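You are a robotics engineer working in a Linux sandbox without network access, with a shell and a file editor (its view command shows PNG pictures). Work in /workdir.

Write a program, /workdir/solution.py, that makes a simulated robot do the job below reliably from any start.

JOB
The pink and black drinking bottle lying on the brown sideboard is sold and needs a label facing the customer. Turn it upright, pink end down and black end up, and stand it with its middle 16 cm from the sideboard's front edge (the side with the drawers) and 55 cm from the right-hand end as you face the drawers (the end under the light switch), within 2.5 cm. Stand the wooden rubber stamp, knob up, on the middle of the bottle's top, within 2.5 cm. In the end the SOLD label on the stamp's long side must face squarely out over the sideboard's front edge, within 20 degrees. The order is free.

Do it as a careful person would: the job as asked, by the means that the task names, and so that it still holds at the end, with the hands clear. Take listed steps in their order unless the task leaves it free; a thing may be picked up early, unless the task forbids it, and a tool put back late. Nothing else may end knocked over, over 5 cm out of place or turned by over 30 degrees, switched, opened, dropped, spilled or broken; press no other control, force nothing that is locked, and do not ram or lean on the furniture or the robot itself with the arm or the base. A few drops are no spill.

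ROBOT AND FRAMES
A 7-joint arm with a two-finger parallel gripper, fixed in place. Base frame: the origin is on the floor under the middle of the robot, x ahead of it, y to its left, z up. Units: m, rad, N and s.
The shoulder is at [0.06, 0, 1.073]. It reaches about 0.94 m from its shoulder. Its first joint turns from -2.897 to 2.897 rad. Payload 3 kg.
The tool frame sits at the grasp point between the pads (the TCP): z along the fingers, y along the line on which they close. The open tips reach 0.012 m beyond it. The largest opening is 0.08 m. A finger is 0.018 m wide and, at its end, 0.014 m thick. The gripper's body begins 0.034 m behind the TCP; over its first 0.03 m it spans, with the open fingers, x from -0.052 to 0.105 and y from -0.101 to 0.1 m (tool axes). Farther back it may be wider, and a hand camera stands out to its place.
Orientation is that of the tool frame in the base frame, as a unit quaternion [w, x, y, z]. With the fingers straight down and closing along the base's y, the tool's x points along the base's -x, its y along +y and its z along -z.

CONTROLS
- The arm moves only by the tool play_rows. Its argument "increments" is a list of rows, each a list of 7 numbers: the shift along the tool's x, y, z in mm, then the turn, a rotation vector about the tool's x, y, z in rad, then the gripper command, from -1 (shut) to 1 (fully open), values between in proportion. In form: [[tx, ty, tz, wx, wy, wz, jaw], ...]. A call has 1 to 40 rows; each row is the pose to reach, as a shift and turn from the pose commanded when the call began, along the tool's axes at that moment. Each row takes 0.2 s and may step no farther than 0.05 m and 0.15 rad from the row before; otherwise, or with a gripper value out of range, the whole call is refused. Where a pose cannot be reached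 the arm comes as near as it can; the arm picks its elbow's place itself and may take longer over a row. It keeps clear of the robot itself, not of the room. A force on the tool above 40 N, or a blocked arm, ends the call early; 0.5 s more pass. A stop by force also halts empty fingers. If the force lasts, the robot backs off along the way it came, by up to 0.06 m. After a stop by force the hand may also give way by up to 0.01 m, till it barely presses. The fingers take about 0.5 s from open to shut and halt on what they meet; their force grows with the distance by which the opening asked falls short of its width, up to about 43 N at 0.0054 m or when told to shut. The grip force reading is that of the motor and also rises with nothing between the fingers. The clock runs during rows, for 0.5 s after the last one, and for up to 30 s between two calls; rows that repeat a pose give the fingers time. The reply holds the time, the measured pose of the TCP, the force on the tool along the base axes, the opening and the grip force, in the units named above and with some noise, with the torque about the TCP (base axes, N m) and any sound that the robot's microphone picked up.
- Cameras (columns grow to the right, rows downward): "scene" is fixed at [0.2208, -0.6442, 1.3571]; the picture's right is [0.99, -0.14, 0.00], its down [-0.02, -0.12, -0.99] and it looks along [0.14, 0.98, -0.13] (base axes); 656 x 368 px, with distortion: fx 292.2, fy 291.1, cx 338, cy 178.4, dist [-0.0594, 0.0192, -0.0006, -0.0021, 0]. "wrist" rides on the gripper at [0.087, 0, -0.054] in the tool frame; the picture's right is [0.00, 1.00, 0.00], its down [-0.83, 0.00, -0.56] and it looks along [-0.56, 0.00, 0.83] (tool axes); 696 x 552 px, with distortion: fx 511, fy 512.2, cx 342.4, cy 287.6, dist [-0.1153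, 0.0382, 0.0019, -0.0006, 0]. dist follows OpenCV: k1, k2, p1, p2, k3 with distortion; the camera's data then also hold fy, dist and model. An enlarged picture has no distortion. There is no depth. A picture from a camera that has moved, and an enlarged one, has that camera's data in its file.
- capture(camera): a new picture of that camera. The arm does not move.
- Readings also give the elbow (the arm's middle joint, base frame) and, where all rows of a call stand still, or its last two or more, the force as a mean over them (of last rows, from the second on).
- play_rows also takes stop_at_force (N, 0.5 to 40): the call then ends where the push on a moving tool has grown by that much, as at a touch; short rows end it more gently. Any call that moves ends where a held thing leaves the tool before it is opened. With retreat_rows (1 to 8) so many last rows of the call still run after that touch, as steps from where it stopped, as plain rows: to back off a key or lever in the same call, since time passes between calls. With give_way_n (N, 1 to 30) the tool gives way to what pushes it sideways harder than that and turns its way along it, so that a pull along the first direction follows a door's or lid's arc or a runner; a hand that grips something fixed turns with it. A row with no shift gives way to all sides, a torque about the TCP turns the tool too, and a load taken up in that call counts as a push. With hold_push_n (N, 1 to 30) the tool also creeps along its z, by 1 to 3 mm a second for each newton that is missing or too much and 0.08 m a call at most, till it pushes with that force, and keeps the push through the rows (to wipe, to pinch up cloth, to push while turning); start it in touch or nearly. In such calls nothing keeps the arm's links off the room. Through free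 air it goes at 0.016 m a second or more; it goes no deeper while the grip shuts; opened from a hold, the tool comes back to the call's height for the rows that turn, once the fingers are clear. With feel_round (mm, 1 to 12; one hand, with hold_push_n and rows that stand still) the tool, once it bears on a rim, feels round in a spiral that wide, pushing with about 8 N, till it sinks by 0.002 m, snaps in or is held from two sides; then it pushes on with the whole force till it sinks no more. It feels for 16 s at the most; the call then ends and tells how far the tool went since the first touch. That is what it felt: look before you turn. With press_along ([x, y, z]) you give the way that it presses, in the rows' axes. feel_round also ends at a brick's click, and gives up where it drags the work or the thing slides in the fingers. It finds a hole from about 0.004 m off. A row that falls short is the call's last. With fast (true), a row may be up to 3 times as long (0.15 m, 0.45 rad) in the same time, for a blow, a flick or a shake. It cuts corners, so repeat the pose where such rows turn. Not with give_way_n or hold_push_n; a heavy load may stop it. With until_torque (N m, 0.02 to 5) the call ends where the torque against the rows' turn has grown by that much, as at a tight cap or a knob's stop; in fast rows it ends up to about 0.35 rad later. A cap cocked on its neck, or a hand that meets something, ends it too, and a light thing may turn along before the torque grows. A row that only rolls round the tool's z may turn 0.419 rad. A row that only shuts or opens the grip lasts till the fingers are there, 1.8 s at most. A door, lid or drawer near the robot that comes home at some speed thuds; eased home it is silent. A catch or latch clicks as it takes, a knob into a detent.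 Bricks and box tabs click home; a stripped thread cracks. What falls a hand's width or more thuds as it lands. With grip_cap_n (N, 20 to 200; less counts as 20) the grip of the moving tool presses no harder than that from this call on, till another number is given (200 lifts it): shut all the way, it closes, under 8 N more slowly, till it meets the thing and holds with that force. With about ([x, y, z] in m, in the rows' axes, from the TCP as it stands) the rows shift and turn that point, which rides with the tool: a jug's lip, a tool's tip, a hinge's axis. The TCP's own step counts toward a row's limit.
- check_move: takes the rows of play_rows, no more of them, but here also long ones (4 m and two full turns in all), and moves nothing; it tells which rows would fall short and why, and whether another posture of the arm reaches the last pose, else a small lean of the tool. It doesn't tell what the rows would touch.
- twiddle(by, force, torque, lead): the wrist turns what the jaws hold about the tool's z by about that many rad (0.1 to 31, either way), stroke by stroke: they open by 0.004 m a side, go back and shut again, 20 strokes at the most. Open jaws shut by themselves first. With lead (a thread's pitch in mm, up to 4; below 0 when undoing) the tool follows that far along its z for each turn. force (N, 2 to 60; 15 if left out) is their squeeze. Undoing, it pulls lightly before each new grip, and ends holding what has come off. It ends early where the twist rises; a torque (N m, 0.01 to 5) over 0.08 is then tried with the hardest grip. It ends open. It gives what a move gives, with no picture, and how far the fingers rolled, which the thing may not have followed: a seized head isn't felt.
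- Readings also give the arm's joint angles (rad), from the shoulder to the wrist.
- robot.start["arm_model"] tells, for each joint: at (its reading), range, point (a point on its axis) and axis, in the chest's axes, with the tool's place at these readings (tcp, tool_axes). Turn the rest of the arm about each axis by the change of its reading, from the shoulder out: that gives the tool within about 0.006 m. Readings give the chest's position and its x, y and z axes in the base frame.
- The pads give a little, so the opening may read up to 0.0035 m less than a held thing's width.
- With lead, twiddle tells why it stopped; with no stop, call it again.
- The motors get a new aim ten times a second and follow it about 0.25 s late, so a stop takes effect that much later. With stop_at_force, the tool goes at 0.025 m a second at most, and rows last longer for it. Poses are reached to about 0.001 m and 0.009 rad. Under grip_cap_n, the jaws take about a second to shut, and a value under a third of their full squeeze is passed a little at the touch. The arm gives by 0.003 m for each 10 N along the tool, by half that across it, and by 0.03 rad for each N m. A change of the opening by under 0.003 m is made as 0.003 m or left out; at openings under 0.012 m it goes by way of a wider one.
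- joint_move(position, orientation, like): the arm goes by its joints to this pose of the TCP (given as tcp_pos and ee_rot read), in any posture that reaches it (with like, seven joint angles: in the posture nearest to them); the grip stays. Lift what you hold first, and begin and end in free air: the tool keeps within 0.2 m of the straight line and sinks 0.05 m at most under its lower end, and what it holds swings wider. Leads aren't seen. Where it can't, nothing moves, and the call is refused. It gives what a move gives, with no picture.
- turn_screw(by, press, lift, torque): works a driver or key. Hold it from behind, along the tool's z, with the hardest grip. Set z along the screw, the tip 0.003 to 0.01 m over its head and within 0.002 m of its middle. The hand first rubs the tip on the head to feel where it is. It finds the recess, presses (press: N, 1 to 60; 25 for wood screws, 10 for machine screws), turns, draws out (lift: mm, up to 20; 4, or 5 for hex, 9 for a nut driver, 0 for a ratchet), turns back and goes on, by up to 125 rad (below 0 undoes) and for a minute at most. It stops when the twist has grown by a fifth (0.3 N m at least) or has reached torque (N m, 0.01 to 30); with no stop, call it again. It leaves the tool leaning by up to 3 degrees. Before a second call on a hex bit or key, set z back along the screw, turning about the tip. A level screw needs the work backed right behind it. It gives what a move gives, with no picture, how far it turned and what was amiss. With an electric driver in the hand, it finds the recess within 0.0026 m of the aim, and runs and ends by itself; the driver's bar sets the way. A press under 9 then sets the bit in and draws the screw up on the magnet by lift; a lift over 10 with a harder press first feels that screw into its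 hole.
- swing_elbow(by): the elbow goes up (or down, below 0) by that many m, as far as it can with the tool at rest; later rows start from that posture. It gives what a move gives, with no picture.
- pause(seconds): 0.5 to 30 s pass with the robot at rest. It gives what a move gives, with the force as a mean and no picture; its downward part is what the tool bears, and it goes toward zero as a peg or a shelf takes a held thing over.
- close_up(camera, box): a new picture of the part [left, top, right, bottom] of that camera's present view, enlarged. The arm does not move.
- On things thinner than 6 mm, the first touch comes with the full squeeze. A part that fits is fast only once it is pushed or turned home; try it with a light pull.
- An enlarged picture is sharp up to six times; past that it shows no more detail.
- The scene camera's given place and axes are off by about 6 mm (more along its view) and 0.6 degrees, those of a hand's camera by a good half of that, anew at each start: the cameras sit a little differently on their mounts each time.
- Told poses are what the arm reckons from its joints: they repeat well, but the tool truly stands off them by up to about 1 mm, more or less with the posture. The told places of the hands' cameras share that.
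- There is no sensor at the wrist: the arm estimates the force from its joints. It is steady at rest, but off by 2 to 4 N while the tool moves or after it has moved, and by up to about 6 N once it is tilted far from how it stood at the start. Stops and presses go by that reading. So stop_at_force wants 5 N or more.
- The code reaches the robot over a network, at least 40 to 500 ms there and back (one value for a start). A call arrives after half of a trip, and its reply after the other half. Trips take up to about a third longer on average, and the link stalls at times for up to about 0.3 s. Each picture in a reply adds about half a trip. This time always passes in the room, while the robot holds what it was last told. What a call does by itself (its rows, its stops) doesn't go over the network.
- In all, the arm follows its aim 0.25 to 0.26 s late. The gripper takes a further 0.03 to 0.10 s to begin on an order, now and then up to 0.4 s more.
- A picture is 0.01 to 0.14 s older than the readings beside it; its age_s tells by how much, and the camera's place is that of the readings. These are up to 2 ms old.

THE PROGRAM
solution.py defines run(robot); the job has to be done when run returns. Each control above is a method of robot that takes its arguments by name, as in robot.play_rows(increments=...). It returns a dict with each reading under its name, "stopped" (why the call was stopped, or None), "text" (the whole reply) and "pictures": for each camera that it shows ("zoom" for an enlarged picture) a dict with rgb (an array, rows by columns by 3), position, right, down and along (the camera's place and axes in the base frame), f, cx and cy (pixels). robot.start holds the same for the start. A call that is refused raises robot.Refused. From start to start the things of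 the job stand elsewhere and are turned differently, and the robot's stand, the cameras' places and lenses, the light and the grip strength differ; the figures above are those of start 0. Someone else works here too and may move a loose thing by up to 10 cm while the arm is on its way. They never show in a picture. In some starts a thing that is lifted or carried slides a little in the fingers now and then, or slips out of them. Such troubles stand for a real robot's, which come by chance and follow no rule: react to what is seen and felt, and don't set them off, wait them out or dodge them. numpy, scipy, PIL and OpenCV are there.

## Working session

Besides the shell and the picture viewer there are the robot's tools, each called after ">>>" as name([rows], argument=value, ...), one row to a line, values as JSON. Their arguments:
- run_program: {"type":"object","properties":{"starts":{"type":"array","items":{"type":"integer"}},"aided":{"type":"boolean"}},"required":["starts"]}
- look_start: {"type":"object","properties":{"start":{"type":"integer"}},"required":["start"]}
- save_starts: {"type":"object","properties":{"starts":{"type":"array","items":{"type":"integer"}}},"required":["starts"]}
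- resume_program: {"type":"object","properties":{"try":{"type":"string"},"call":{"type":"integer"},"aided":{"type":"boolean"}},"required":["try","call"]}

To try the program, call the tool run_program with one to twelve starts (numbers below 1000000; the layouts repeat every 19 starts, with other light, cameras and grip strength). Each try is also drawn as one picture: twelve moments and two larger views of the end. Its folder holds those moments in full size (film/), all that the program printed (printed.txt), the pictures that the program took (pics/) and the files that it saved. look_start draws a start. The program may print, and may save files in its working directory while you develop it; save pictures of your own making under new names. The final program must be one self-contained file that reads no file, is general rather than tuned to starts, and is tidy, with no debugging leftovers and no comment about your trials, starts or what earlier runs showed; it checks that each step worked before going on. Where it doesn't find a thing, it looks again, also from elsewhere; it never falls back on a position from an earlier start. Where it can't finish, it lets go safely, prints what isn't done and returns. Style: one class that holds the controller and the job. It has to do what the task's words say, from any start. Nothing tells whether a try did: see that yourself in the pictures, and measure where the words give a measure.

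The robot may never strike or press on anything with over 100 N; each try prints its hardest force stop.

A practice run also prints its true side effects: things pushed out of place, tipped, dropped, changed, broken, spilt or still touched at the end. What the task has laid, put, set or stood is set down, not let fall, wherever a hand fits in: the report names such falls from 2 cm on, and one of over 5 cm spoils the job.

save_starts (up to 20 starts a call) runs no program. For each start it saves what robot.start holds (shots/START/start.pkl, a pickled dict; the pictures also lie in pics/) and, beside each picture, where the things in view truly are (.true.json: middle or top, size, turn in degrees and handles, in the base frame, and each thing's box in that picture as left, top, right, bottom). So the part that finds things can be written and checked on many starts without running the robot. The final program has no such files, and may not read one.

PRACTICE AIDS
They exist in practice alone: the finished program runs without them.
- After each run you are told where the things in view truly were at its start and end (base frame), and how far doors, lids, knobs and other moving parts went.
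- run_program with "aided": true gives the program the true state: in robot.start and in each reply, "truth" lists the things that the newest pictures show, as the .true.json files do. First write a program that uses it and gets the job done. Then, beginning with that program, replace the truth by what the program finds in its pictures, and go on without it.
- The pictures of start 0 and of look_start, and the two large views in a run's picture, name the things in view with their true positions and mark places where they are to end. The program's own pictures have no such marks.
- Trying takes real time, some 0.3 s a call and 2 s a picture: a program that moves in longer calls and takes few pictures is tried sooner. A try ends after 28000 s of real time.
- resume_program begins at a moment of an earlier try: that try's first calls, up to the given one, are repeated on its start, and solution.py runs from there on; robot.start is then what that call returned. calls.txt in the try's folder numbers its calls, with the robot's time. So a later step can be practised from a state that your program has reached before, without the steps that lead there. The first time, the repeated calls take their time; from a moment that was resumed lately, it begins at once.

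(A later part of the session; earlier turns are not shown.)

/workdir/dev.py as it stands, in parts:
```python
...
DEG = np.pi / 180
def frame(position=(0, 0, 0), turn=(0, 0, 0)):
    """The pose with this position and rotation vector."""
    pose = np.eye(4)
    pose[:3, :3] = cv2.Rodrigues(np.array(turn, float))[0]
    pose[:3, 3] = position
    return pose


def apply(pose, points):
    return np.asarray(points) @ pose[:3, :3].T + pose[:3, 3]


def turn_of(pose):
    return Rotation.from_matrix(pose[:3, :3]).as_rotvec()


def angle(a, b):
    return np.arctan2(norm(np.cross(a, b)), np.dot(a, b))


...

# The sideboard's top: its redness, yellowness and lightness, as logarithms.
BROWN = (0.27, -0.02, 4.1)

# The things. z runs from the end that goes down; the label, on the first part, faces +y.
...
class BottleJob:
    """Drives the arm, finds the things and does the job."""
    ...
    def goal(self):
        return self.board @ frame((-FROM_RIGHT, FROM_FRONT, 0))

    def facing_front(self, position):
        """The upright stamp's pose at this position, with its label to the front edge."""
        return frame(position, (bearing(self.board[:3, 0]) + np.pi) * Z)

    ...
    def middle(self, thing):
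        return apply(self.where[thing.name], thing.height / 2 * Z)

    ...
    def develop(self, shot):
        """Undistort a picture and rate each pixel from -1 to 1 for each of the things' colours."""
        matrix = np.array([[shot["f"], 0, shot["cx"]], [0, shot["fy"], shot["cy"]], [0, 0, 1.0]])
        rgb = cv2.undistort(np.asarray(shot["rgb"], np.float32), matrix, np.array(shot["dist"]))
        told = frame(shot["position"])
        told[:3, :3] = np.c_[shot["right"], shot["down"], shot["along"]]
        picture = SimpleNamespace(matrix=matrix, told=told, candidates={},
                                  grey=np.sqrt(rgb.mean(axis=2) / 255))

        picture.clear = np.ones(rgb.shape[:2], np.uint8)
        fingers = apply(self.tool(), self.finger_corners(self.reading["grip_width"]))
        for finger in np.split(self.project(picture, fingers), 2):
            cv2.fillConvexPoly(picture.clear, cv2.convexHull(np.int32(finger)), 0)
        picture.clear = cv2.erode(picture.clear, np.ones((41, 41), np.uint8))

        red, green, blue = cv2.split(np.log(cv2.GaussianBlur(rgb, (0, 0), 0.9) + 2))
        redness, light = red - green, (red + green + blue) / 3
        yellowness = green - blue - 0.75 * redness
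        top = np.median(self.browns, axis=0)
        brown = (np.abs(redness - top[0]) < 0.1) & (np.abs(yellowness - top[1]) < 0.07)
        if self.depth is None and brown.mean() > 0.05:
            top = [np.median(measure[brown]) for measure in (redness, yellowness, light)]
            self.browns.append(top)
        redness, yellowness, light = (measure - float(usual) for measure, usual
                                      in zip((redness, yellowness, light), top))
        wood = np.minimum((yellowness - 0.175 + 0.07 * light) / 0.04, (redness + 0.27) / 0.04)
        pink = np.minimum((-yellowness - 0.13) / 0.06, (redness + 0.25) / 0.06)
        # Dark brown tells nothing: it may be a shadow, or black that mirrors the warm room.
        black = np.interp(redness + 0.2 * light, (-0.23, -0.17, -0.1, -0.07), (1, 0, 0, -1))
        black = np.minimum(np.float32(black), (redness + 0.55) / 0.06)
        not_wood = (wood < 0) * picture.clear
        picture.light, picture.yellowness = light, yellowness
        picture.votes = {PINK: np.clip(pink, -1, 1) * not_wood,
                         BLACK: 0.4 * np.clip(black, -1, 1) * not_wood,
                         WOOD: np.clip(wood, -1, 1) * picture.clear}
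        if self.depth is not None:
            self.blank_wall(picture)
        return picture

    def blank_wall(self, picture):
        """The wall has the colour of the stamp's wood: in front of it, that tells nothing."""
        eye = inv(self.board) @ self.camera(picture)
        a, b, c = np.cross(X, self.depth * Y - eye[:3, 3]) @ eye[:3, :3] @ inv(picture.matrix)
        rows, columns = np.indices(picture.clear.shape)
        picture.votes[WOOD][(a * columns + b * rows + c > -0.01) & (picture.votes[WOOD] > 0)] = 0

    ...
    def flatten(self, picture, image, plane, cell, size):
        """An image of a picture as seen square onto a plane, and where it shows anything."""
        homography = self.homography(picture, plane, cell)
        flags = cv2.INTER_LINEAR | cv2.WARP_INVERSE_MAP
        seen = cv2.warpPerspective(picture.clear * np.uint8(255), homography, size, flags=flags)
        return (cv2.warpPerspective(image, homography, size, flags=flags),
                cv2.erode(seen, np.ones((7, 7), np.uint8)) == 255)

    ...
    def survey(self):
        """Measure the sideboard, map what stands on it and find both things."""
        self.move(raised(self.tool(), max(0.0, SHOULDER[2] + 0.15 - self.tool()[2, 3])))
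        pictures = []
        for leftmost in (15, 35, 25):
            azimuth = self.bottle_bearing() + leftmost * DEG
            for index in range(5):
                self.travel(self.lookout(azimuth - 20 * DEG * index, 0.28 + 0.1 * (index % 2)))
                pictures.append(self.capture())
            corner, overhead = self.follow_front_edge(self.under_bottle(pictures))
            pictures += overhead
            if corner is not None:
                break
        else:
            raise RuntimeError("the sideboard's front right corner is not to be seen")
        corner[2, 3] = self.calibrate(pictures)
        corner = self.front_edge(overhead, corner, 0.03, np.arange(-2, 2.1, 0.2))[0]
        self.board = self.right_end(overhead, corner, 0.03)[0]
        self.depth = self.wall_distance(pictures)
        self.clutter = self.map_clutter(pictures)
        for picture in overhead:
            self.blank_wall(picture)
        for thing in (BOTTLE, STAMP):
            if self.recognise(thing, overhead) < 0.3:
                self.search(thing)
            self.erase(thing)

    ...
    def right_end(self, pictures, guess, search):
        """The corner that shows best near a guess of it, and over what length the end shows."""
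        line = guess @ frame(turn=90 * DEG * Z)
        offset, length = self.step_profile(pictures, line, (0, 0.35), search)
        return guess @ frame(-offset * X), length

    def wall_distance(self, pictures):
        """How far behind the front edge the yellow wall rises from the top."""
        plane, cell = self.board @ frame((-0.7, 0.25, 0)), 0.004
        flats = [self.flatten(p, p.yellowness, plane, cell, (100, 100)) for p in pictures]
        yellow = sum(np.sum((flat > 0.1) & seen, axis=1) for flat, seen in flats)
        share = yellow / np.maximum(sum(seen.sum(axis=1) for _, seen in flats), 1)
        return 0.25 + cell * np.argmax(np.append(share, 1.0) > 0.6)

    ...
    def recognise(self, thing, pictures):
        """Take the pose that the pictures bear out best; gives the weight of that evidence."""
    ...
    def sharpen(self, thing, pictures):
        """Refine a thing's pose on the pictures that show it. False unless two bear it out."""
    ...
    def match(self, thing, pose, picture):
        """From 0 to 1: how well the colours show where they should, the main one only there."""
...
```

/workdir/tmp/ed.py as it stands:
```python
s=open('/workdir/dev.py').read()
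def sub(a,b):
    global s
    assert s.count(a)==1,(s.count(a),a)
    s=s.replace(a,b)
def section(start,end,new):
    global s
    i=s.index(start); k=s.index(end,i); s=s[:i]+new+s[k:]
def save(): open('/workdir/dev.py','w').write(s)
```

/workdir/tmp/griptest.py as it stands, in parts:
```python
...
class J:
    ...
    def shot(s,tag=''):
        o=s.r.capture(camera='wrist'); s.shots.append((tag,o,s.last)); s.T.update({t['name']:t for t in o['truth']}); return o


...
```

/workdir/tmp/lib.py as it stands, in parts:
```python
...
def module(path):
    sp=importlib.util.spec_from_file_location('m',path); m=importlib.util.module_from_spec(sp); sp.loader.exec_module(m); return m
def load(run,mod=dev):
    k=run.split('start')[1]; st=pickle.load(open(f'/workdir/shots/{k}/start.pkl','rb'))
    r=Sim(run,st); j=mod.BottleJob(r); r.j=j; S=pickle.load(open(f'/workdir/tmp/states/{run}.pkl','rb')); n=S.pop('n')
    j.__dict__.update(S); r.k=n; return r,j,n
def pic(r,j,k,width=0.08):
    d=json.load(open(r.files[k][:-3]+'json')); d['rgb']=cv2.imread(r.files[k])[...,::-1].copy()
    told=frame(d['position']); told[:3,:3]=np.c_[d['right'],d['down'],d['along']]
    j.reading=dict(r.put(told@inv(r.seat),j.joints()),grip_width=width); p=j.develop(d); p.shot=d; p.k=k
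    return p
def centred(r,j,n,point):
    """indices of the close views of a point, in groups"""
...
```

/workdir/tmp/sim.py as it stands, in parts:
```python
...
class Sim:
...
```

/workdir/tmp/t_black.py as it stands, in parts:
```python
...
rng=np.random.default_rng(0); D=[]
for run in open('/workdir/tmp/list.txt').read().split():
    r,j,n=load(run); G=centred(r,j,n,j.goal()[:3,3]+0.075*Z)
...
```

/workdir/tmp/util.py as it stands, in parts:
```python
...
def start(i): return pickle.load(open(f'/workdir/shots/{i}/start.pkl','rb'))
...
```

View /workdir/tmp/view_403b.png

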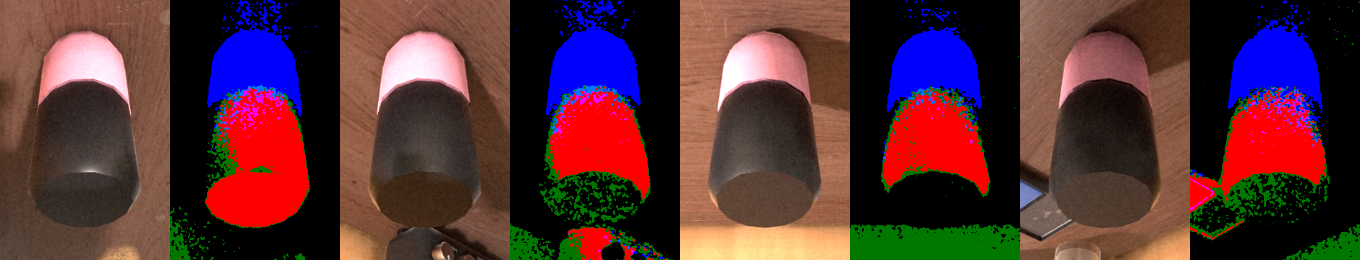

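```bash
cd /workdir/tmp && cat > t_brown.py <<'E'
from lib import *
A=[]
for run in open('list.txt').read().split():
    r,j,n=load(run); ref=np.median(j.browns,axis=0); S=[]
    for k in range(n):
        p=pic(r,j,k)
        rgb=cv2.undistort(p.shot['rgb'].astype(np.float32),p.matrix,np.array(p.shot['dist'])); R,Gr,B=cv2.split(np.log(cv2.GaussianBlur(rgb,(0,0),0.9)+2))
        T=np.dstack([R-Gr,Gr-B-0.75*(R-Gr),(R+Gr+B)/3])
        flat,seen=j.flatten(p,T,j.board@frame((-0.9,0.02,0)),0.01,(80,25)); S.append(flat[seen])
    g=np.median(np.vstack(S),axis=0); o=np.median(np.vstack(S[6:]),axis=0); C=[]
    for grp in centred(r,j,n,j.goal()[:3,3]+0.075*Z):
        for k in grp:
            p=pic(r,j,k)
            rgb=cv2.undistort(p.shot['rgb'].astype(np.float32),p.matrix,np.array(p.shot['dist'])); R,Gr,B=cv2.split(np.log(cv2.GaussianBlur(rgb,(0,0),0.9)+2))
            T=np.dstack([R-Gr,Gr-B-0.75*(R-Gr),(R+Gr+B)/3])
            flat,seen=j.flatten(p,T,j.board@frame((-0.9,0.02,0)),0.01,(80,25)); C.append(flat[seen])
    c=np.median(np.vstack(C),axis=0) if C else g*np.nan
    A.append([ref,g,o,c]); print(run[9:],'ref',ref.round(2),'all-ref',(g-ref).round(2),'overhead-ref',(o-ref).round(2),'close-ref',(c-ref).round(2),flush=True)
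A=np.array(A); pickle.dump(A,open('brown.pkl','wb'))
for i,nm in ((1,'all'),(2,'overhead'),(3,'close')): print(nm,'-ref median',np.nanmedian(A[:,i]-A[:,0],axis=0).round(3),'value mean/std/min/max',*[f(A[:,i],axis=0).round(3) for f in (np.nanmean,np.nanstd,np.nanmin,np.nanmax)])
for i,nm in ((0,'ref'),(1,'all'),(2,'overhead')): print('close -',nm,'std',np.nanstd(A[:,3]-A[:,i],axis=0).round(3))
E
OMP_NUM_THREADS=1 python3 t_brown.py
```

```text
100 ref [ 0.26 -0.04  4.18] all-ref [-0.01 -0.    0.03] overhead-ref [-0.03 -0.01  0.11] close-ref [-0.01 -0.   -0.11]
101 ref [ 0.29 -0.04  4.03] all-ref [-0.   -0.01  0.01] overhead-ref [-0.03 -0.01  0.06] close-ref [-0.   -0.01 -0.12]
102 ref [ 0.28 -0.02  3.99] all-ref [-0.   -0.01 -0.  ] overhead-ref [-0.03 -0.01  0.04] close-ref [-0.   -0.   -0.02]
103 ref [ 0.29 -0.02  4.06] all-ref [-0.   -0.    0.03] overhead-ref [-0.03 -0.01  0.11] close-ref [-0.    0.   -0.11]
104 ref [ 0.29 -0.04  4.18] all-ref [-0.   -0.01  0.05] overhead-ref [-0.03 -0.01  0.08] close-ref [-0.02 -0.   -0.06]
105 ref [ 0.28 -0.03  4.1 ] all-ref [-0.   -0.01  0.02] overhead-ref [-0.03 -0.01  0.06] close-ref [-0.02 -0.   -0.13]
106 ref [ 0.2  -0.02  4.03] all-ref [-0.01 -0.    0.03] overhead-ref [-0.03 -0.01  0.13] close-ref [-0.02 -0.    0.02]
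107 ref [ 0.35 -0.05  3.96] all-ref [-0.   -0.    0.03] overhead-ref [-0.02 -0.01  0.1 ] close-ref [-0.01 -0.   -0.  ]
108 ref [ 0.28 -0.04  4.07] all-ref [-0.   -0.01  0.01] overhead-ref [-0.02 -0.01  0.08] close-ref [-0.02 -0.   -0.03]
109 ref [ 0.28 -0.01  3.94] all-ref [ 0.01 -0.    0.03] overhead-ref [-0.02 -0.01  0.06] close-ref [nan nan nan]
110 ref [ 0.28 -0.01  4.16] all-ref [ 0.   -0.    0.03] overhead-ref [-0.03 -0.01  0.09] close-ref [ 0.01  0.   -0.08]
111 ref [ 0.31 -0.03  4.11] all-ref [ 0.   -0.01  0.02] overhead-ref [-0.02 -0.01  0.12] close-ref [-0.01 -0.   -0.1 ]
112 ref [ 0.27 -0.02  4.22] all-ref [-0.01 -0.    0.03] overhead-ref [-0.03 -0.01  0.09] close-ref [-0.01 -0.   -0.11]
113 ref [ 0.23 -0.02  4.18] all-ref [-0.01 -0.    0.01] overhead-ref [-0.03 -0.01  0.06] close-ref [-0.02 -0.   -0.17]
114 ref [ 0.3  -0.01  4.08] all-ref [-0.   -0.    0.02] overhead-ref [-0.03 -0.01  0.11] close-ref [ 0.    0.   -0.09]
115 ref [ 0.3  -0.03  4.06] all-ref [-0.01 -0.01  0.03] overhead-ref [-0.03 -0.01  0.1 ] close-ref [-0.01 -0.   -0.05]
116 ref [ 0.31 -0.02  3.88] all-ref [ 0.01 -0.    0.04] overhead-ref [-0.02 -0.01  0.1 ] close-ref [-0.02  0.    0.03]
117 ref [ 0.29 -0.06  4.11] all-ref [-0.   -0.    0.01] overhead-ref [-0.03 -0.01  0.04] close-ref [-0.01 -0.   -0.1 ]
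118 ref [ 0.31 -0.02  4.11] all-ref [ 0.   -0.    0.01] overhead-ref [-0.02 -0.01  0.08] close-ref [-0.01  0.   -0.1 ]
128 ref [ 0.28 -0.05  4.1 ] all-ref [-0.   -0.    0.04] overhead-ref [-0.03 -0.01  0.06] close-ref [ 0.01 -0.   -0.11]
147 ref [ 0.3  -0.05  3.9 ] all-ref [ 0.   -0.01  0.03] overhead-ref [-0.03 -0.02  0.09] close-ref [ 0.01 -0.   -0.11]
200 ref [ 0.27 -0.04  4.09] all-ref [-0.   -0.01  0.01] overhead-ref [-0.03 -0.01  0.05] close-ref [-0.02  0.   -0.12]
201 ref [ 0.3  -0.05  4.11] all-ref [-0.   -0.    0.03] overhead-ref [-0.03 -0.01  0.1 ] close-ref [-0.01 -0.   -0.11]
202 ref [ 0.27 -0.05  4.13] all-ref [-0.01 -0.    0.06] overhead-ref [-0.03 -0.01  0.07] close-ref [-0.01 -0.   -0.08]
345678 ref [ 0.27 -0.05  4.14] all-ref [-0.01 -0.    0.02] overhead-ref [-0.03 -0.01  0.06] close-ref [-0.02 -0.    0.03]
5021 ref [ 0.31 -0.03  3.78] all-ref [-0.   -0.    0.02] overhead-ref [-0.02 -0.01  0.03] close-ref [-0.01 -0.01 -0.03]
5022 ref [ 0.28 -0.02  4.25] all-ref [ 0.   -0.    0.05] overhead-ref [-0.03 -0.01  0.11] close-ref [-0.    0.   -0.07]
5023 ref [ 0.27 -0.03  4.11] all-ref [-0.   -0.01  0.03] overhead-ref [-0.03 -0.01  0.02] close-ref [ 0.   -0.   -0.12]
5024 ref [ 0.3  -0.03  3.98] all-ref [ 0.   -0.01  0.05] overhead-ref [-0.02 -0.02  0.09] close-ref [-0.   -0.01  0.04]
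5025 ref [ 0.3  -0.03  4.15] all-ref [-0.   -0.01  0.03] overhead-ref [-0.03 -0.01  0.08] close-ref [-0.02 -0.   -0.04]
5029 ref [ 0.3  -0.    4.09] all-ref [ 0.   -0.   -0.01] overhead-ref [-0.02 -0.01  0.04] close-ref [-0.01  0.   -0.07]
5031 ref [ 0.29 -0.04  4.  ] all-ref [-0.01 -0.01  0.03] overhead-ref [-0.03 -0.01  0.11] close-ref [-0.01 -0.01  0.02]
5032 ref [ 0.26 -0.02  4.11] all-ref [-0.01 -0.    0.04] overhead-ref [-0.03 -0.01  0.08] close-ref [-0.01  0.   -0.12]
70001 ref [ 0.29 -0.04  4.14] all-ref [-0.01 -0.    0.04] overhead-ref [-0.03 -0.01  0.15] close-ref [-0.01 -0.    0.03]
812345 ref [ 0.25 -0.02  4.17] all-ref [-0.01 -0.    0.04] overhead-ref [-0.04 -0.01  0.1 ] close-ref [-0.    0.   -0.04]
999983 ref [ 0.25 -0.02  4.16] all-ref [-0.   -0.    0.04] overhead-ref [-0.03 -0.01  0.08] close-ref [-0.01  0.   -0.12]
300 ref [ 0.31 -0.04  4.12] all-ref [ 0.   -0.    0.05] overhead-ref [-0.02 -0.01  0.08] close-ref [ 0.01 -0.01  0.05]
301 ref [ 0.31 -0.04  4.23] all-ref [ 0.   -0.    0.05] overhead-ref [-0.02 -0.01  0.08] close-ref [-0.   -0.   -0.12]
302 ref [ 0.22 -0.01  4.21] all-ref [-0.01 -0.    0.03] overhead-ref [-0.03 -0.01  0.09] close-ref [-0.   0.  -0.1]
303 ref [ 0.31 -0.05  4.18] all-ref [-0.   -0.01  0.05] overhead-ref [-0.03 -0.01  0.06] close-ref [-0.01 -0.   -0.06]
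304 ref [ 0.27 -0.02  4.1 ] all-ref [-0.01 -0.    0.04] overhead-ref [-0.03 -0.01  0.09] close-ref [ 0.    0.   -0.08]
305 ref [ 0.3  -0.02  4.16] all-ref [-0.   -0.01  0.04] overhead-ref [-0.03 -0.01  0.1 ] close-ref [-0.02 -0.   -0.07]
306 ref [ 0.29 -0.04  4.03] all-ref [-0. -0. -0.] overhead-ref [-0.03 -0.01  0.04] close-ref [-0.   -0.   -0.06]
307 ref [ 0.3  -0.02  4.26] all-ref [-0.   -0.    0.03] overhead-ref [-0.03 -0.01  0.05] close-ref [-0.01  0.   -0.06]
308 ref [ 0.27 -0.02  4.26] all-ref [-0.   -0.    0.05] overhead-ref [-0.03 -0.01  0.08] close-ref [-0.01 -0.   -0.11]
309 ref [ 0.31 -0.05  4.12] all-ref [-0.   -0.    0.04] overhead-ref [-0.03 -0.01  0.12] close-ref [-0.01 -0.   -0.02]
310 ref [ 0.24 -0.02  4.11] all-ref [-0.   -0.    0.04] overhead-ref [-0.03 -0.01  0.08] close-ref [-0.01 -0.   -0.11]
311 ref [ 0.3  -0.05  3.99] all-ref [-0.   -0.01  0.02] overhead-ref [-0.02 -0.01  0.04] close-ref [-0.01 -0.   -0.07]
400 ref [ 0.3  -0.05  4.04] all-ref [-0.   -0.01  0.02] overhead-ref [-0.03 -0.01  0.06] close-ref [-0.02 -0.   -0.03]
401 ref [ 0.29 -0.03  3.93] all-ref [-0.   -0.01  0.04] overhead-ref [-0.03 -0.02  0.09] close-ref [ 0.01 -0.   -0.03]
402 ref [ 0.29 -0.02  4.15] all-ref [-0.   -0.01 -0.02] overhead-ref [-0.03 -0.01  0.06] close-ref [-0.01 -0.   -0.07]
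403 ref [ 0.24 -0.03  4.26] all-ref [ 0.14 -0.03 -0.21] overhead-ref [ 0.11 -0.04 -0.12] close-ref [ 0.13 -0.03 -0.28]
404 ref [ 0.3  -0.05  4.24] all-ref [-0.01 -0.    0.06] overhead-ref [-0.03 -0.01  0.09] close-ref [-0.01 -0.   -0.04]
405 ref [ 0.31 -0.01  3.98] all-ref [ 0.   -0.    0.02] overhead-ref [-0.02 -0.01  0.1 ] close-ref [-0.   -0.   -0.04]
406 ref [ 0.29 -0.03  4.09] all-ref [-0.   -0.01 -0.01] overhead-ref [-0.03 -0.01  0.04] close-ref [-0.  -0.  -0.1]
407 ref [ 0.3  -0.04  4.13] all-ref [ 0.   -0.01  0.04] overhead-ref [-0.03 -0.02  0.11] close-ref [ 0.   -0.   -0.15]
408 ref [ 0.3  -0.05  4.37] all-ref [-0.   -0.    0.04] overhead-ref [-0.03 -0.01  0.08] close-ref [-0.02 -0.   -0.01]
409 ref [ 0.27 -0.04  4.05] all-ref [-0.   -0.    0.03] overhead-ref [-0.03 -0.01  0.04] close-ref [-0.02  0.   -0.11]
410 ref [ 0.29 -0.07  4.11] all-ref [-0.01 -0.    0.05] overhead-ref [-0.03 -0.01  0.13] close-ref [-0.02 -0.    0.01]
411 ref [ 0.31 -0.06  4.1 ] all-ref [-0.   -0.01  0.03] overhead-ref [-0.03 -0.01  0.08] close-ref [-0.02 -0.   -0.06]
all -ref median [-0.003 -0.005  0.032] value mean/std/min/max [ 0.285 -0.037  4.126] [0.03  0.016 0.107] [ 0.191 -0.076  3.796] [ 0.386 -0.007  4.401]
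overhead -ref median [-0.028 -0.011  0.084] value mean/std/min/max [ 0.26  -0.045  4.179] [0.03  0.016 0.109] [ 0.167 -0.082  3.808] [ 0.356 -0.016  4.45 ]
close -ref median [-0.008 -0.002 -0.071] value mean/std/min/max [ 0.28  -0.035  4.035] [0.03  0.016 0.1  ] [ 0.177 -0.074  3.749] [ 0.372 -0.003  4.359]
close - ref std [0.02  0.004 0.058]
close - all std [0.008 0.002 0.051]
close - overhead std [0.009 0.002 0.05 ]
```

```bash
cd /workdir && cp dev.py tmp/dev_v9b.py && python3 - <<'E'
exec(open('tmp/ed.py').read())
sub('''        """Undistort a picture and rate each pixel from -1 to 1 for each of the things' colours."""
''','''        """Undistort a picture, mask the fingers and take its redness, yellowness and lightness."""
''')
section("        red, green, blue = cv2.split(np.log(","        wood = np.minimum(",'''        red, green, blue = cv2.split(np.log(cv2.GaussianBlur(rgb, (0, 0), 0.9) + 2))
        picture.tones = np.dstack([red - green, green - blue - 0.75 * (red - green),
                                   (red + green + blue) / 3])
        if self.board is None:
            brown = np.all(np.abs(picture.tones - BROWN) < BROWN_SPREAD, axis=2)
            if brown.mean() > 0.05:
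                self.browns.append(np.median(picture.tones[brown], axis=0))
        self.rate(picture)
        return picture

    def rate(self, picture):
        """Give each pixel a vote from -1 to 1 for each of the things' colours.

        Colours are judged against that of the top, which cancels the light and the camera's cast.
        """
        top = np.float32(np.median(self.browns, axis=0))
        redness, yellowness, light = cv2.split(picture.tones - top)
''')
sub("""            self.blank_wall(picture)
        return picture
""","""            self.blank_wall(picture)
""")
sub("""BROWN = (0.27, -0.02, 4.1)
""","""BROWN, BROWN_SPREAD = (0.28, -0.035, 4.1), (0.17, 0.09, 0.7)
""")
sub("""# The sideboard's top: its redness, yellowness and lightness, as logarithms.
""","""# The sideboard's top: its redness, yellowness and lightness, as logarithms, and how they vary.
""")
sub("""        self.board = self.right_end(overhead, corner, 0.03)[0]
        self.depth = self.wall_distance(pictures)
""","""        self.board = self.right_end(overhead, corner, 0.03)[0]
        self.balance_colours(pictures)
        self.depth = self.wall_distance(pictures)
""")
sub('''    def wall_distance(self, pictures):
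''','''    def balance_colours(self, pictures):
        """Measure the top's colour where it is now known to lie, and rate the pictures anew."""
        plane = self.board @ frame((-0.9, 0.02, 0))
        flats = [self.flatten(p, p.tones, plane, 0.01, (80, 25)) for p in pictures]
        self.browns = [np.median(np.vstack([flat[seen] for flat, seen in flats]), axis=0)]
        for picture in pictures:
            self.rate(picture)

    def wall_distance(self, pictures):
''')
save()
E
python3 -m py_compile dev.py && sed -n '/def develop/,/def blank_wall/p' dev.py
cat > tmp/t_cast.py <<'E'
"""survey and close views on recorded pictures under an added colour cast"""
from lib import *
import sim, os
mod=module(os.environ.get('MOD','/workdir/dev.py'))
CASTS=eval(os.environ.get('CASTS','[None]'))
imread=cv2.imread
for run in sys.argv[1:]:
  S=pickle.load(open(f'/workdir/tmp/states/{run}.pkl','rb')); k0=run.split('start')[1]
  true=pickle.load(open('/workdir/tmp/brown.pkl','rb'))[open('/workdir/tmp/list.txt').read().split().index(run)][1]
  for cast in CASTS:
    gain=np.ones(3)
    if cast:
        dr,dy,dl=np.subtract(cast,true); g=np.array([-(dy+0.75*dr),0,dr]); gain=np.exp(g-g.mean()+dl)
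    cv2.imread=lambda f: np.uint8(np.clip(imread(f)*gain+0.5,0,255))
    st=pickle.load(open(f'/workdir/shots/{k0}/start.pkl','rb')); r=Sim(run,st); j=mod.BottleJob(r); r.j=j
    j.map_clutter=lambda p: S['clutter']; first=[]
    if hasattr(j,'balance_colours'):
        bc=j.balance_colours
        def b(p): first.append(np.median(j.browns,axis=0)); bc(p)
        j.balance_colours=b
    line='%s %s'%(k0,cast or '')
    try: j.survey()
    except BaseException as e: print(line,'SURVEY FAILED',repr(e),flush=True); continue
    d=inv(S['board'])@j.board
    line+=' first%s board%s %.1f depth%+.0f'%((first[0]-j.browns[0]).round(2) if first else '',np.rint(1000*d[:3,3]),turn_of(d)[2]/DEG,1000*(j.depth-S['depth']))
    for th in (mod.BOTTLE,mod.STAMP):
        P=S['where'][th.name]; line+=' %s %.0f/%.0f'%(th.name[0],1000*norm(j.middle(th)-apply(P,th.height/2*Z)),angle(P[:3,2],j.where[th.name][:3,2])/DEG)
    if r.k!=S['n']: line+=' PICS %d/%d'%(r.k,S['n'])
    n=S['n']; jobs=[(mod.BOTTLE,j.goal()),(mod.STAMP,S['where']['stamp']),(mod.STAMP,j.facing_front(j.goal()[:3,3]+0.15*Z))]
    for th,P in jobs:
        for g in centred(r,j,n,apply(P,th.height/2*Z)):
            if len(g)<2: continue
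            pics=[]; ok=False; j.where['bottle']=j.goal(); j.where[th.name]=P
            for i,k in enumerate(g):
                pics=pics[-2:]+[pic(r,j,k)]
                if j.recognise(th,pics)>0.15 and j.sharpen(th,pics): ok=True; break
            Q=j.where[th.name]
            line+=' |%s %s%d e%.0f m%.2f'%(th.name[0],'' if ok else 'NO',i+1,1000*norm(j.middle(th)-apply(P,th.height/2*Z)),sorted(j.match(th,Q,p) for p in pics)[-2:][0])
            if th is mod.STAMP: line+=' y%.0f'%(angle(Q[:3,1],j.facing_front(Z)[:3,1])/DEG)
    print(line,flush=True)
E
cd tmp; export OMP_NUM_THREADS=1 OPENBLAS_NUM_THREADS=1
python3 t_cast.py $(sed -n '1~2p' list.txt) > ca_a.txt 2>&1 &
python3 t_cast.py $(sed -n '2~2p' list.txt) > ca_b.txt 2>&1; wait; grep -hv "is off" ca_a.txt ca_b.txt | sort -n | tr -s ' '
```

```text
    def develop(self, shot):
        """Undistort a picture, mask the fingers and take its redness, yellowness and lightness."""
        matrix = np.array([[shot["f"], 0, shot["cx"]], [0, shot["fy"], shot["cy"]], [0, 0, 1.0]])
        rgb = cv2.undistort(np.asarray(shot["rgb"], np.float32), matrix, np.array(shot["dist"]))
        told = frame(shot["position"])
        told[:3, :3] = np.c_[shot["right"], shot["down"], shot["along"]]
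        picture = SimpleNamespace(matrix=matrix, told=told, candidates={},
                                  grey=np.sqrt(rgb.mean(axis=2) / 255))

        picture.clear = np.ones(rgb.shape[:2], np.uint8)
        fingers = apply(self.tool(), self.finger_corners(self.reading["grip_width"]))
        for finger in np.split(self.project(picture, fingers), 2):
            cv2.fillConvexPoly(picture.clear, cv2.convexHull(np.int32(finger)), 0)
        picture.clear = cv2.erode(picture.clear, np.ones((41, 41), np.uint8))

        red, green, blue = cv2.split(np.log(cv2.GaussianBlur(rgb, (0, 0), 0.9) + 2))
        picture.tones = np.dstack([red - green, green - blue - 0.75 * (red - green),
                                   (red + green + blue) / 3])
        if self.board is None:
            brown = np.all(np.abs(picture.tones - BROWN) < BROWN_SPREAD, axis=2)
            if brown.mean() > 0.05:
                self.browns.append(np.median(picture.tones[brown], axis=0))
        self.rate(picture)
        return picture

    def rate(self, picture):
        """Give each pixel a vote from -1 to 1 for each of the things' colours.

        Colours are judged against that of the top, which cancels the light and the camera's cast.
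        """
        top = np.float32(np.median(self.browns, axis=0))
        redness, yellowness, light = cv2.split(picture.tones - top)
        wood = np.minimum((yellowness - 0.175 + 0.07 * light) / 0.04, (redness + 0.27) / 0.04)
        pink = np.minimum((-yellowness - 0.13) / 0.06, (redness + 0.25) / 0.06)
        # Dark brown tells nothing: it may be a shadow, or black that mirrors the warm room.
        black = np.interp(redness + 0.2 * light, (-0.23, -0.17, -0.1, -0.07), (1, 0, 0, -1))
        black = np.minimum(np.float32(black), (redness + 0.55) / 0.06)
        not_wood = (wood < 0) * picture.clear
        picture.light, picture.yellowness = light, yellowness
        picture.votes = {PINK: np.clip(pink, -1, 1) * not_wood,
                         BLACK: 0.4 * np.clip(black, -1, 1) * not_wood,
                         WOOD: np.clip(wood, -1, 1) * picture.clear}
        if self.depth is not None:
            self.blank_wall(picture)

    def blank_wall(self, picture):
100 first[ 0.01 0.01 -0.04] board[-0. 0. 0.] 0.0 depth+0 b 0/0 s 0/0 |b 2 e4 m0.95 |b 2 e2 m0.90 |s 2 e1 m0.96 y70 |s 2 e4 m0.96 y2
101 first[-0.02 0.01 0.02] board[ 0. -0. 0.] 0.0 depth+0 b 0/1 s 0/0 |b 2 e3 m0.94 |b 2 e2 m0.93 |s 2 e2 m0.92 y71 |s 2 e4 m0.95 y1
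102 first[-0. 0.01 0.01] board[ 0. -0. 0.] -0.0 depth+0 b 0/0 s 0/0 |b 2 e1 m0.90 |b 2 e1 m0.87 |s 2 e1 m0.90 y70 |s 2 e2 m0.94 y1
103 first[-0.02 0.01 -0.03] board[ 0. -0. 0.] -0.0 depth+4 b 0/1 s 1/0 |b 2 e1 m0.94 |b 2 e2 m0.89 |s 2 e1 m0.94 y69 |s 2 e2 m0.96 y1
104 first[-0. 0.01 -0.04] board[0. 2. 0.] 0.2 depth+0 b 0/0 s 0/0 |b 2 e3 m0.96 |b 2 e3 m0.89 |s 2 e1 m0.95 y70 |s 2 e4 m0.96 y3
105 first[-0.01 0.01 -0.01] board[ 0. -0. 0.] 0.0 depth+0 b 0/0 s 0/0 |b 2 e3 m0.96 |b 2 e2 m0.91 |s 2 e2 m0.96 y69 |s 2 e3 m0.96 y1
106 first[ 0.01 0. -0.04] board[ 0. -0. 0.] 0.0 depth+0 b 0/0 s 0/0 |b 2 e2 m0.96 |b 2 e2 m0.90 |s 2 e0 m0.95 y71 |s 2 e3 m0.95 y1
107 first[-0.01 0.01 0.04] board[ 0. -0. 0.] -0.2 depth+0 b 0/1 s 1/0 |b 2 e2 m0.92 |b 2 e1 m0.81 |s 2 e1 m0.91 y71 |s 2 e2 m0.93 y1
108 first[-0. 0.01 0. ] board[-0. -0. 0.] 0.0 depth+0 b 0/0 s 0/0 |b 2 e3 m0.94 |b 2 e3 m0.90 |s 2 e2 m0.94 y71 |s 2 e5 m0.93 y1
109 first[-0.02 0.01 0. ] board[-0. 1. 0.] 0.2 depth+0 b 0/1 s 2/0 |s 2 e2 m0.85 y71
110 first[-0.01 0.01 -0.01] board[ 0. -0. 0.] -0.0 depth+0 b 0/0 s 0/0 |b 2 e2 m0.94 |b 2 e2 m0.89 |s 2 e1 m0.94 y70 |s 2 e2 m0.95 y2
111 first[-0.01 0.01 0. ] board[0. 1. 0.] 0.0 depth+0 b 0/1 s 0/0 |b 2 e1 m0.94 |b 2 e1 m0.88 |s 2 e1 m0.96 y70 |s 2 e1 m0.95 y2
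112 first[ 0. 0. -0.03] board[ 0. -0. 0.] -0.0 depth+0 b 0/0 s 0/0 |b 2 e3 m0.95 |b 2 e3 m0.90 |s 2 e1 m0.94 y71 |s 2 e3 m0.96 y1
113 first[ 0.01 0. -0.01] board[-0. 0. 0.] 0.0 depth+0 b 0/0 s 0/0 |b 2 e1 m0.96 |b 2 e0 m0.88 |s 2 e1 m0.95 y70 |s 2 e1 m0.96 y1
114 first[-0.01 0.01 0. ] board[ 0. -0. 0.] -0.0 depth+0 b 0/0 s 1/0 |b 2 e2 m0.94 |b 2 e2 m0.88 |s 2 e2 m0.92 y70 |s 2 e3 m0.95 y0
115 first[-0. 0.01 -0.02] board[-0. 0. 0.] 0.0 depth+0 b 0/0 s 0/0 |b 2 e3 m0.95 |b 2 e2 m0.88 |s 2 e1 m0.93 y70 |s 2 e3 m0.95 y1
116 first[-0.02 0.01 -0.02] board[ 0. -0. 0.] -0.0 depth+0 b 0/1 s 1/0 |b 2 e2 m0.93 |b 2 e2 m0.88 |s 2 e1 m0.93 y70 |s 2 e4 m0.94 y0
117 first[-0. 0.01 -0.02] board[ 0. -0. 0.] -0.0 depth+0 b 0/0 s 0/0 |b 2 e1 m0.92 |b 2 e2 m0.85 |s 2 e0 m0.95 y71 |s 2 e2 m0.95 y4
118 first[-0.01 0.01 0. ] board[ 0. -2. 0.] -0.2 depth+0 b 1/1 s 0/0 |b 2 e1 m0.93 |b 2 e2 m0.88 |s 2 e0 m0.89 y70 |s 2 e2 m0.92 y0
128 first[-0.01 0.01 -0.01] board[ 0. -0. 0.] 0.0 depth+0 b 1/0 s 1/0 |b 2 e2 m0.96 |b 2 e2 m0.93 |s 2 e0 m0.93 y70 |s 2 e2 m0.94 y4
147 first[-0.02 0.02 -0.01] board[ 0. -0. 0.] 0.0 depth+0 b 0/0 s 1/0 |b 2 e3 m0.93 |b 2 e3 m0.89 |s 2 e1 m0.95 y70 |s 2 e3 m0.96 y1
200 first[-0. 0.01 0. ] board[-0. 0. 0.] 0.0 depth+0 b 0/0 s 0/0 |b 2 e1 m0.96 |b 2 e1 m0.91 |s 2 e2 m0.96 y70 |s 2 e1 m0.94 y1
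201 first[-0. 0.01 -0.03] board[ 0. -0. 0.] 0.0 depth+0 b 2/1 s 0/0 |b 2 e2 m0.96 |b 2 e1 m0.85 |s 2 e1 m0.94 y70 |s 2 e2 m0.95 y0
202 first[ 0. 0.01 -0.04] board[ 0. -0. 0.] 0.0 depth+0 b 0/0 s 0/0 |b 2 e2 m0.95 |b 2 e1 m0.88 |s 2 e1 m0.92 y70 |s 2 e1 m0.95 y0
300 first[-0.02 0.01 -0.05] board[ 0. -0. 0.] -0.0 depth+0 b 0/1 s 1/0 |b 2 e3 m0.93 |b 2 e3 m0.89 |s 2 e1 m0.92 y70 |s 2 e4 m0.95 y2
301 first[-0.01 0.01 -0.02] board[ 0. -0. 0.] -0.0 depth+0 b 1/0 s 1/0 |b 2 e2 m0.95 |b 2 e2 m0.92 |s 2 e1 m0.95 y69 |s 2 e2 m0.96 y1
302 first[ 0.01 0. -0.03] board[ 0. -0. 0.] -0.0 depth+0 b 0/1 s 1/0 |b 2 e5 m0.95 |b 2 e5 m0.89 |s 2 e1 m0.95 y69 |s 2 e1 m0.95 y70 |s 2 e1 m0.93 y70 |s 2 e6 m0.95 y1
303 first[-0. 0.01 -0.03] board[-0. -1. 0.] 0.0 depth+0 b 0/0 s 1/0 |b 2 e3 m0.95 |b 2 e3 m0.89 |s 2 e1 m0.96 y70 |s 2 e3 m0.95 y1
304 first[ 0. 0. -0.01] board[ 0. -0. 0.] -0.0 depth+0 b 0/0 s 0/0 |b 2 e2 m0.93 |b 2 e3 m0.90 |s 2 e1 m0.90 y70 |s 2 e2 m0.93 y4
305 first[-0.01 0.01 -0.01] board[0. 2. 0.] -0.0 depth-4 b 0/0 s 0/0 |b 2 e1 m0.95 |b 2 e1 m0.88 |s 2 e1 m0.89 y70 |s 2 e2 m0.91 y1
306 first[-0.01 0.01 -0.01] board[-2. -0. 0.] -0.0 depth+0 b 0/0 s 0/0 |b 2 e1 m0.94 |b 2 e1 m0.89 |s 2 e1 m0.82 y71 |s 2 e2 m0.94 y1
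307 first[-0. 0.01 -0.02] board[ 0. -0. 0.] -0.0 depth+0 b 0/0 s 0/0 |b 2 e2 m0.96 |b 2 e1 m0.90 |s 2 e1 m0.94 y70 |s 2 e3 m0.95 y0
308 first[-0. 0. -0.03] board[ 0. -0. 0.] -0.0 depth+0 b 0/0 s 1/0 |b 2 e3 m0.97 |b 2 e3 m0.91 |s 2 e1 m0.94 y71 |s 2 e2 m0.96 y1
309 first[-0. 0.01 -0.04] board[-0. 0. 0.] 0.0 depth+0 b 0/0 s 0/0 |b 2 e2 m0.95 |b 2 e2 m0.88 |s 2 e2 m0.94 y70 |s 2 e5 m0.96 y1
310 first[ 0. 0. -0.03] board[ 0. -0. 0.] -0.0 depth+0 b 0/0 s 1/0 |b 2 e1 m0.95 |b 2 e1 m0.91 |s 2 e1 m0.93 y71 |s 2 e4 m0.96 y1
311 first[-0.01 0.01 -0.02] board[ 0. -0. 0.] -0.0 depth+4 b 0/0 s 1/0 |b 2 e3 m0.95 |b 2 e4 m0.89 |s 2 e2 m0.95 y70 |s 2 e3 m0.95 y0
400 first[-0. 0.01 -0.01] board[-0. 2. 0.] 0.2 depth+0 b 0/0 s 0/0 |b 2 e1 m0.95 |b 2 e2 m0.89 |s 2 e0 m0.93 y71 |s 2 e2 m0.91 y2
401 first[-0.02 0.01 -0.01] board[-0. 0. 0.] 0.0 depth+0 b 0/1 s 0/0 |b 2 e3 m0.91 |b 2 e3 m0.88 |s 2 e1 m0.80 y71 |s 2 e2 m0.92 y1
402 first[-0. 0.01 0.03] board[ 0. -0. 0.] -0.0 depth+0 b 0/0 s 0/0 |b 2 e4 m0.95 |b 2 e3 m0.89 |s 2 e1 m0.95 y70 |s 2 e6 m0.92 y6
403 first[-0.04 0.02 0.03] board[-0. -1. 0.] -0.1 depth+0 b 0/0 s 0/0 |b 2 e3 m0.91
404 first[-0. 0.01 -0.04] board[ 0. -0. 0.] -0.0 depth+0 b 1/0 s 0/0 |b 2 e1 m0.96 |b 2 e1 m0.89 |s 2 e0 m0.96 y70 |s 2 e1 m0.95 y1
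405 first[-0.02 0.01 -0.01] board[ 0. -0. 0.] 0.0 depth+0 b 0/0 s 0/0 |b 2 e2 m0.93 |b 2 e2 m0.90 |s 2 e2 m0.94 y70 |s 2 e3 m0.96 y1
406 first[-0.01 0.01 0.01] board[ 0. -0. 0.] 0.0 depth+0 b 0/0 s 0/0 |b 2 e2 m0.95 |b 2 e2 m0.89 |s 2 e0 m0.94 y70 |s 2 e2 m0.96 y0
407 first[-0.02 0.01 -0.02] board[ 0. -0. 0.] -0.0 depth+0 b 1/0 s 0/0 |b 2 e2 m0.94 |b 2 e3 m0.92 |s 2 e1 m0.93 y69 |s 2 e2 m0.95 y3
408 first[-0. 0.01 -0.04] board[-2. -0. 0.] -0.2 depth-4 b 0/0 s 0/0 |b 2 e2 m0.96 |b 2 e1 m0.86 |s 2 e2 m0.93 y70 |s 2 e4 m0.91 y0
409 first[-0. 0.01 -0.03] board[ 0. -0. 0.] 0.0 depth+0 b 1/0 s 0/0 |b 2 e2 m0.96 |b 2 e3 m0.89 |s 2 e1 m0.96 y70 |s 2 e3 m0.94 y1
410 first[ 0. 0.01 -0.06] board[-0. 0. 0.] 0.0 depth+4 b 0/0 s 0/0 |b 2 e3 m0.96 |b 2 e3 m0.89 |s 2 e2 m0.95 y69 |s 2 e5 m0.94 y2
411 first[-0. 0.01 -0.02] board[ 0. -0. 0.] -0.0 depth+0 b 0/0 s 0/0 |b 2 e1 m0.93 |s 2 e2 m0.94 y70 |s 2 e1 m0.95 y0
5021 first[-0. 0.01 0.01] board[-0. 0. 0.] 0.0 depth+0 b 0/0 s 0/0 |b 2 e2 m0.88 |b 2 e2 m0.77 |s 2 e1 m0.94 y70 |s 2 e2 m0.92 y0
5022 first[-0.02 0.01 -0.01] board[ 0. -0. 0.] 0.0 depth+0 b 1/1 s 0/0 |b 2 e1 m0.94 |b 2 e1 m0.92 |s 2 e1 m0.91 y70 |s 2 e3 m0.96 y1
5023 first[-0. 0.01 -0.02] board[-0. 0. 0.] 0.0 depth+0 b 0/0 s 1/0 |b 2 e2 m0.94 |b 2 e3 m0.88 |s 2 e1 m0.95 y70 |s 2 e2 m0.95 y1
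5024 first[-0.02 0.01 -0.01] board[-2. -0. 0.] -0.2 depth-4 b 1/0 s 0/0 |b 2 e1 m0.93 |b 2 e2 m0.88 |s 2 e2 m0.85 y71 |s 2 e3 m0.94 y1
5025 first[-0.01 0.01 -0.04] board[-0. 0. 0.] 0.0 depth+0 b 0/0 s 0/0 |b 2 e1 m0.95 |b 2 e1 m0.87 |s 2 e1 m0.92 y69 |s 2 e3 m0.92 y1
5029 first[-0.01 0.01 0.03] board[-0. 0. 0.] 0.0 depth+0 b 1/0 s 0/0 |b 2 e1 m0.94 |b 2 e1 m0.88 |s 2 e0 m0.95 y69 |s 2 e1 m0.95 y2
5031 first[-0.01 0.02 -0.03] board[ 0. -0. 0.] -0.0 depth+0 b 0/0 s 1/0 |b 2 e2 m0.93 |b 2 e2 m0.87 |s 2 e2 m0.94 y70 |s 2 e3 m0.94 y1
5032 first[ 0. 0. -0.04] board[ 0. -0. 0.] -0.0 depth+0 b 0/0 s 0/0 |b 2 e2 m0.96 |b 2 e3 m0.89 |s 2 e1 m0.96 y70 |s 2 e2 m0.96 y0
70001 first[ 0. 0.01 -0.03] board[-0. 0. 0.] 0.0 depth+0 b 1/1 s 1/0 |b 2 e3 m0.94 |b 2 e2 m0.86 |s 2 e1 m0.95 y70 |s 2 e3 m0.95 y0
345678 first[ 0.01 0.01 -0.02] board[-1. -1. 0.] -0.2 depth-4 b 0/0 s 0/0 |b 2 e1 m0.96 |b 2 e1 m0.90 |s 2 e1 m0.96 y70 |s 2 e0 m0.94 y0
812345 first[ 0. 0. -0.02] board[-0. 0. 0.] 0.0 depth+0 b 0/0 s 1/0 |b 2 e2 m0.94 |b 2 e3 m0.90 |s 2 e2 m0.93 y70 |s 2 e2 m0.96 y1
999983 first[ 0. 0. -0.03] board[-0. -2. 0.] -0.2 depth+0 b 0/1 s 0/0 |b 2 e2 m0.96 |b 2 e2 m0.91 |s 2 e0 m0.95 y71 |s 2 e1 m0.95 y0
```

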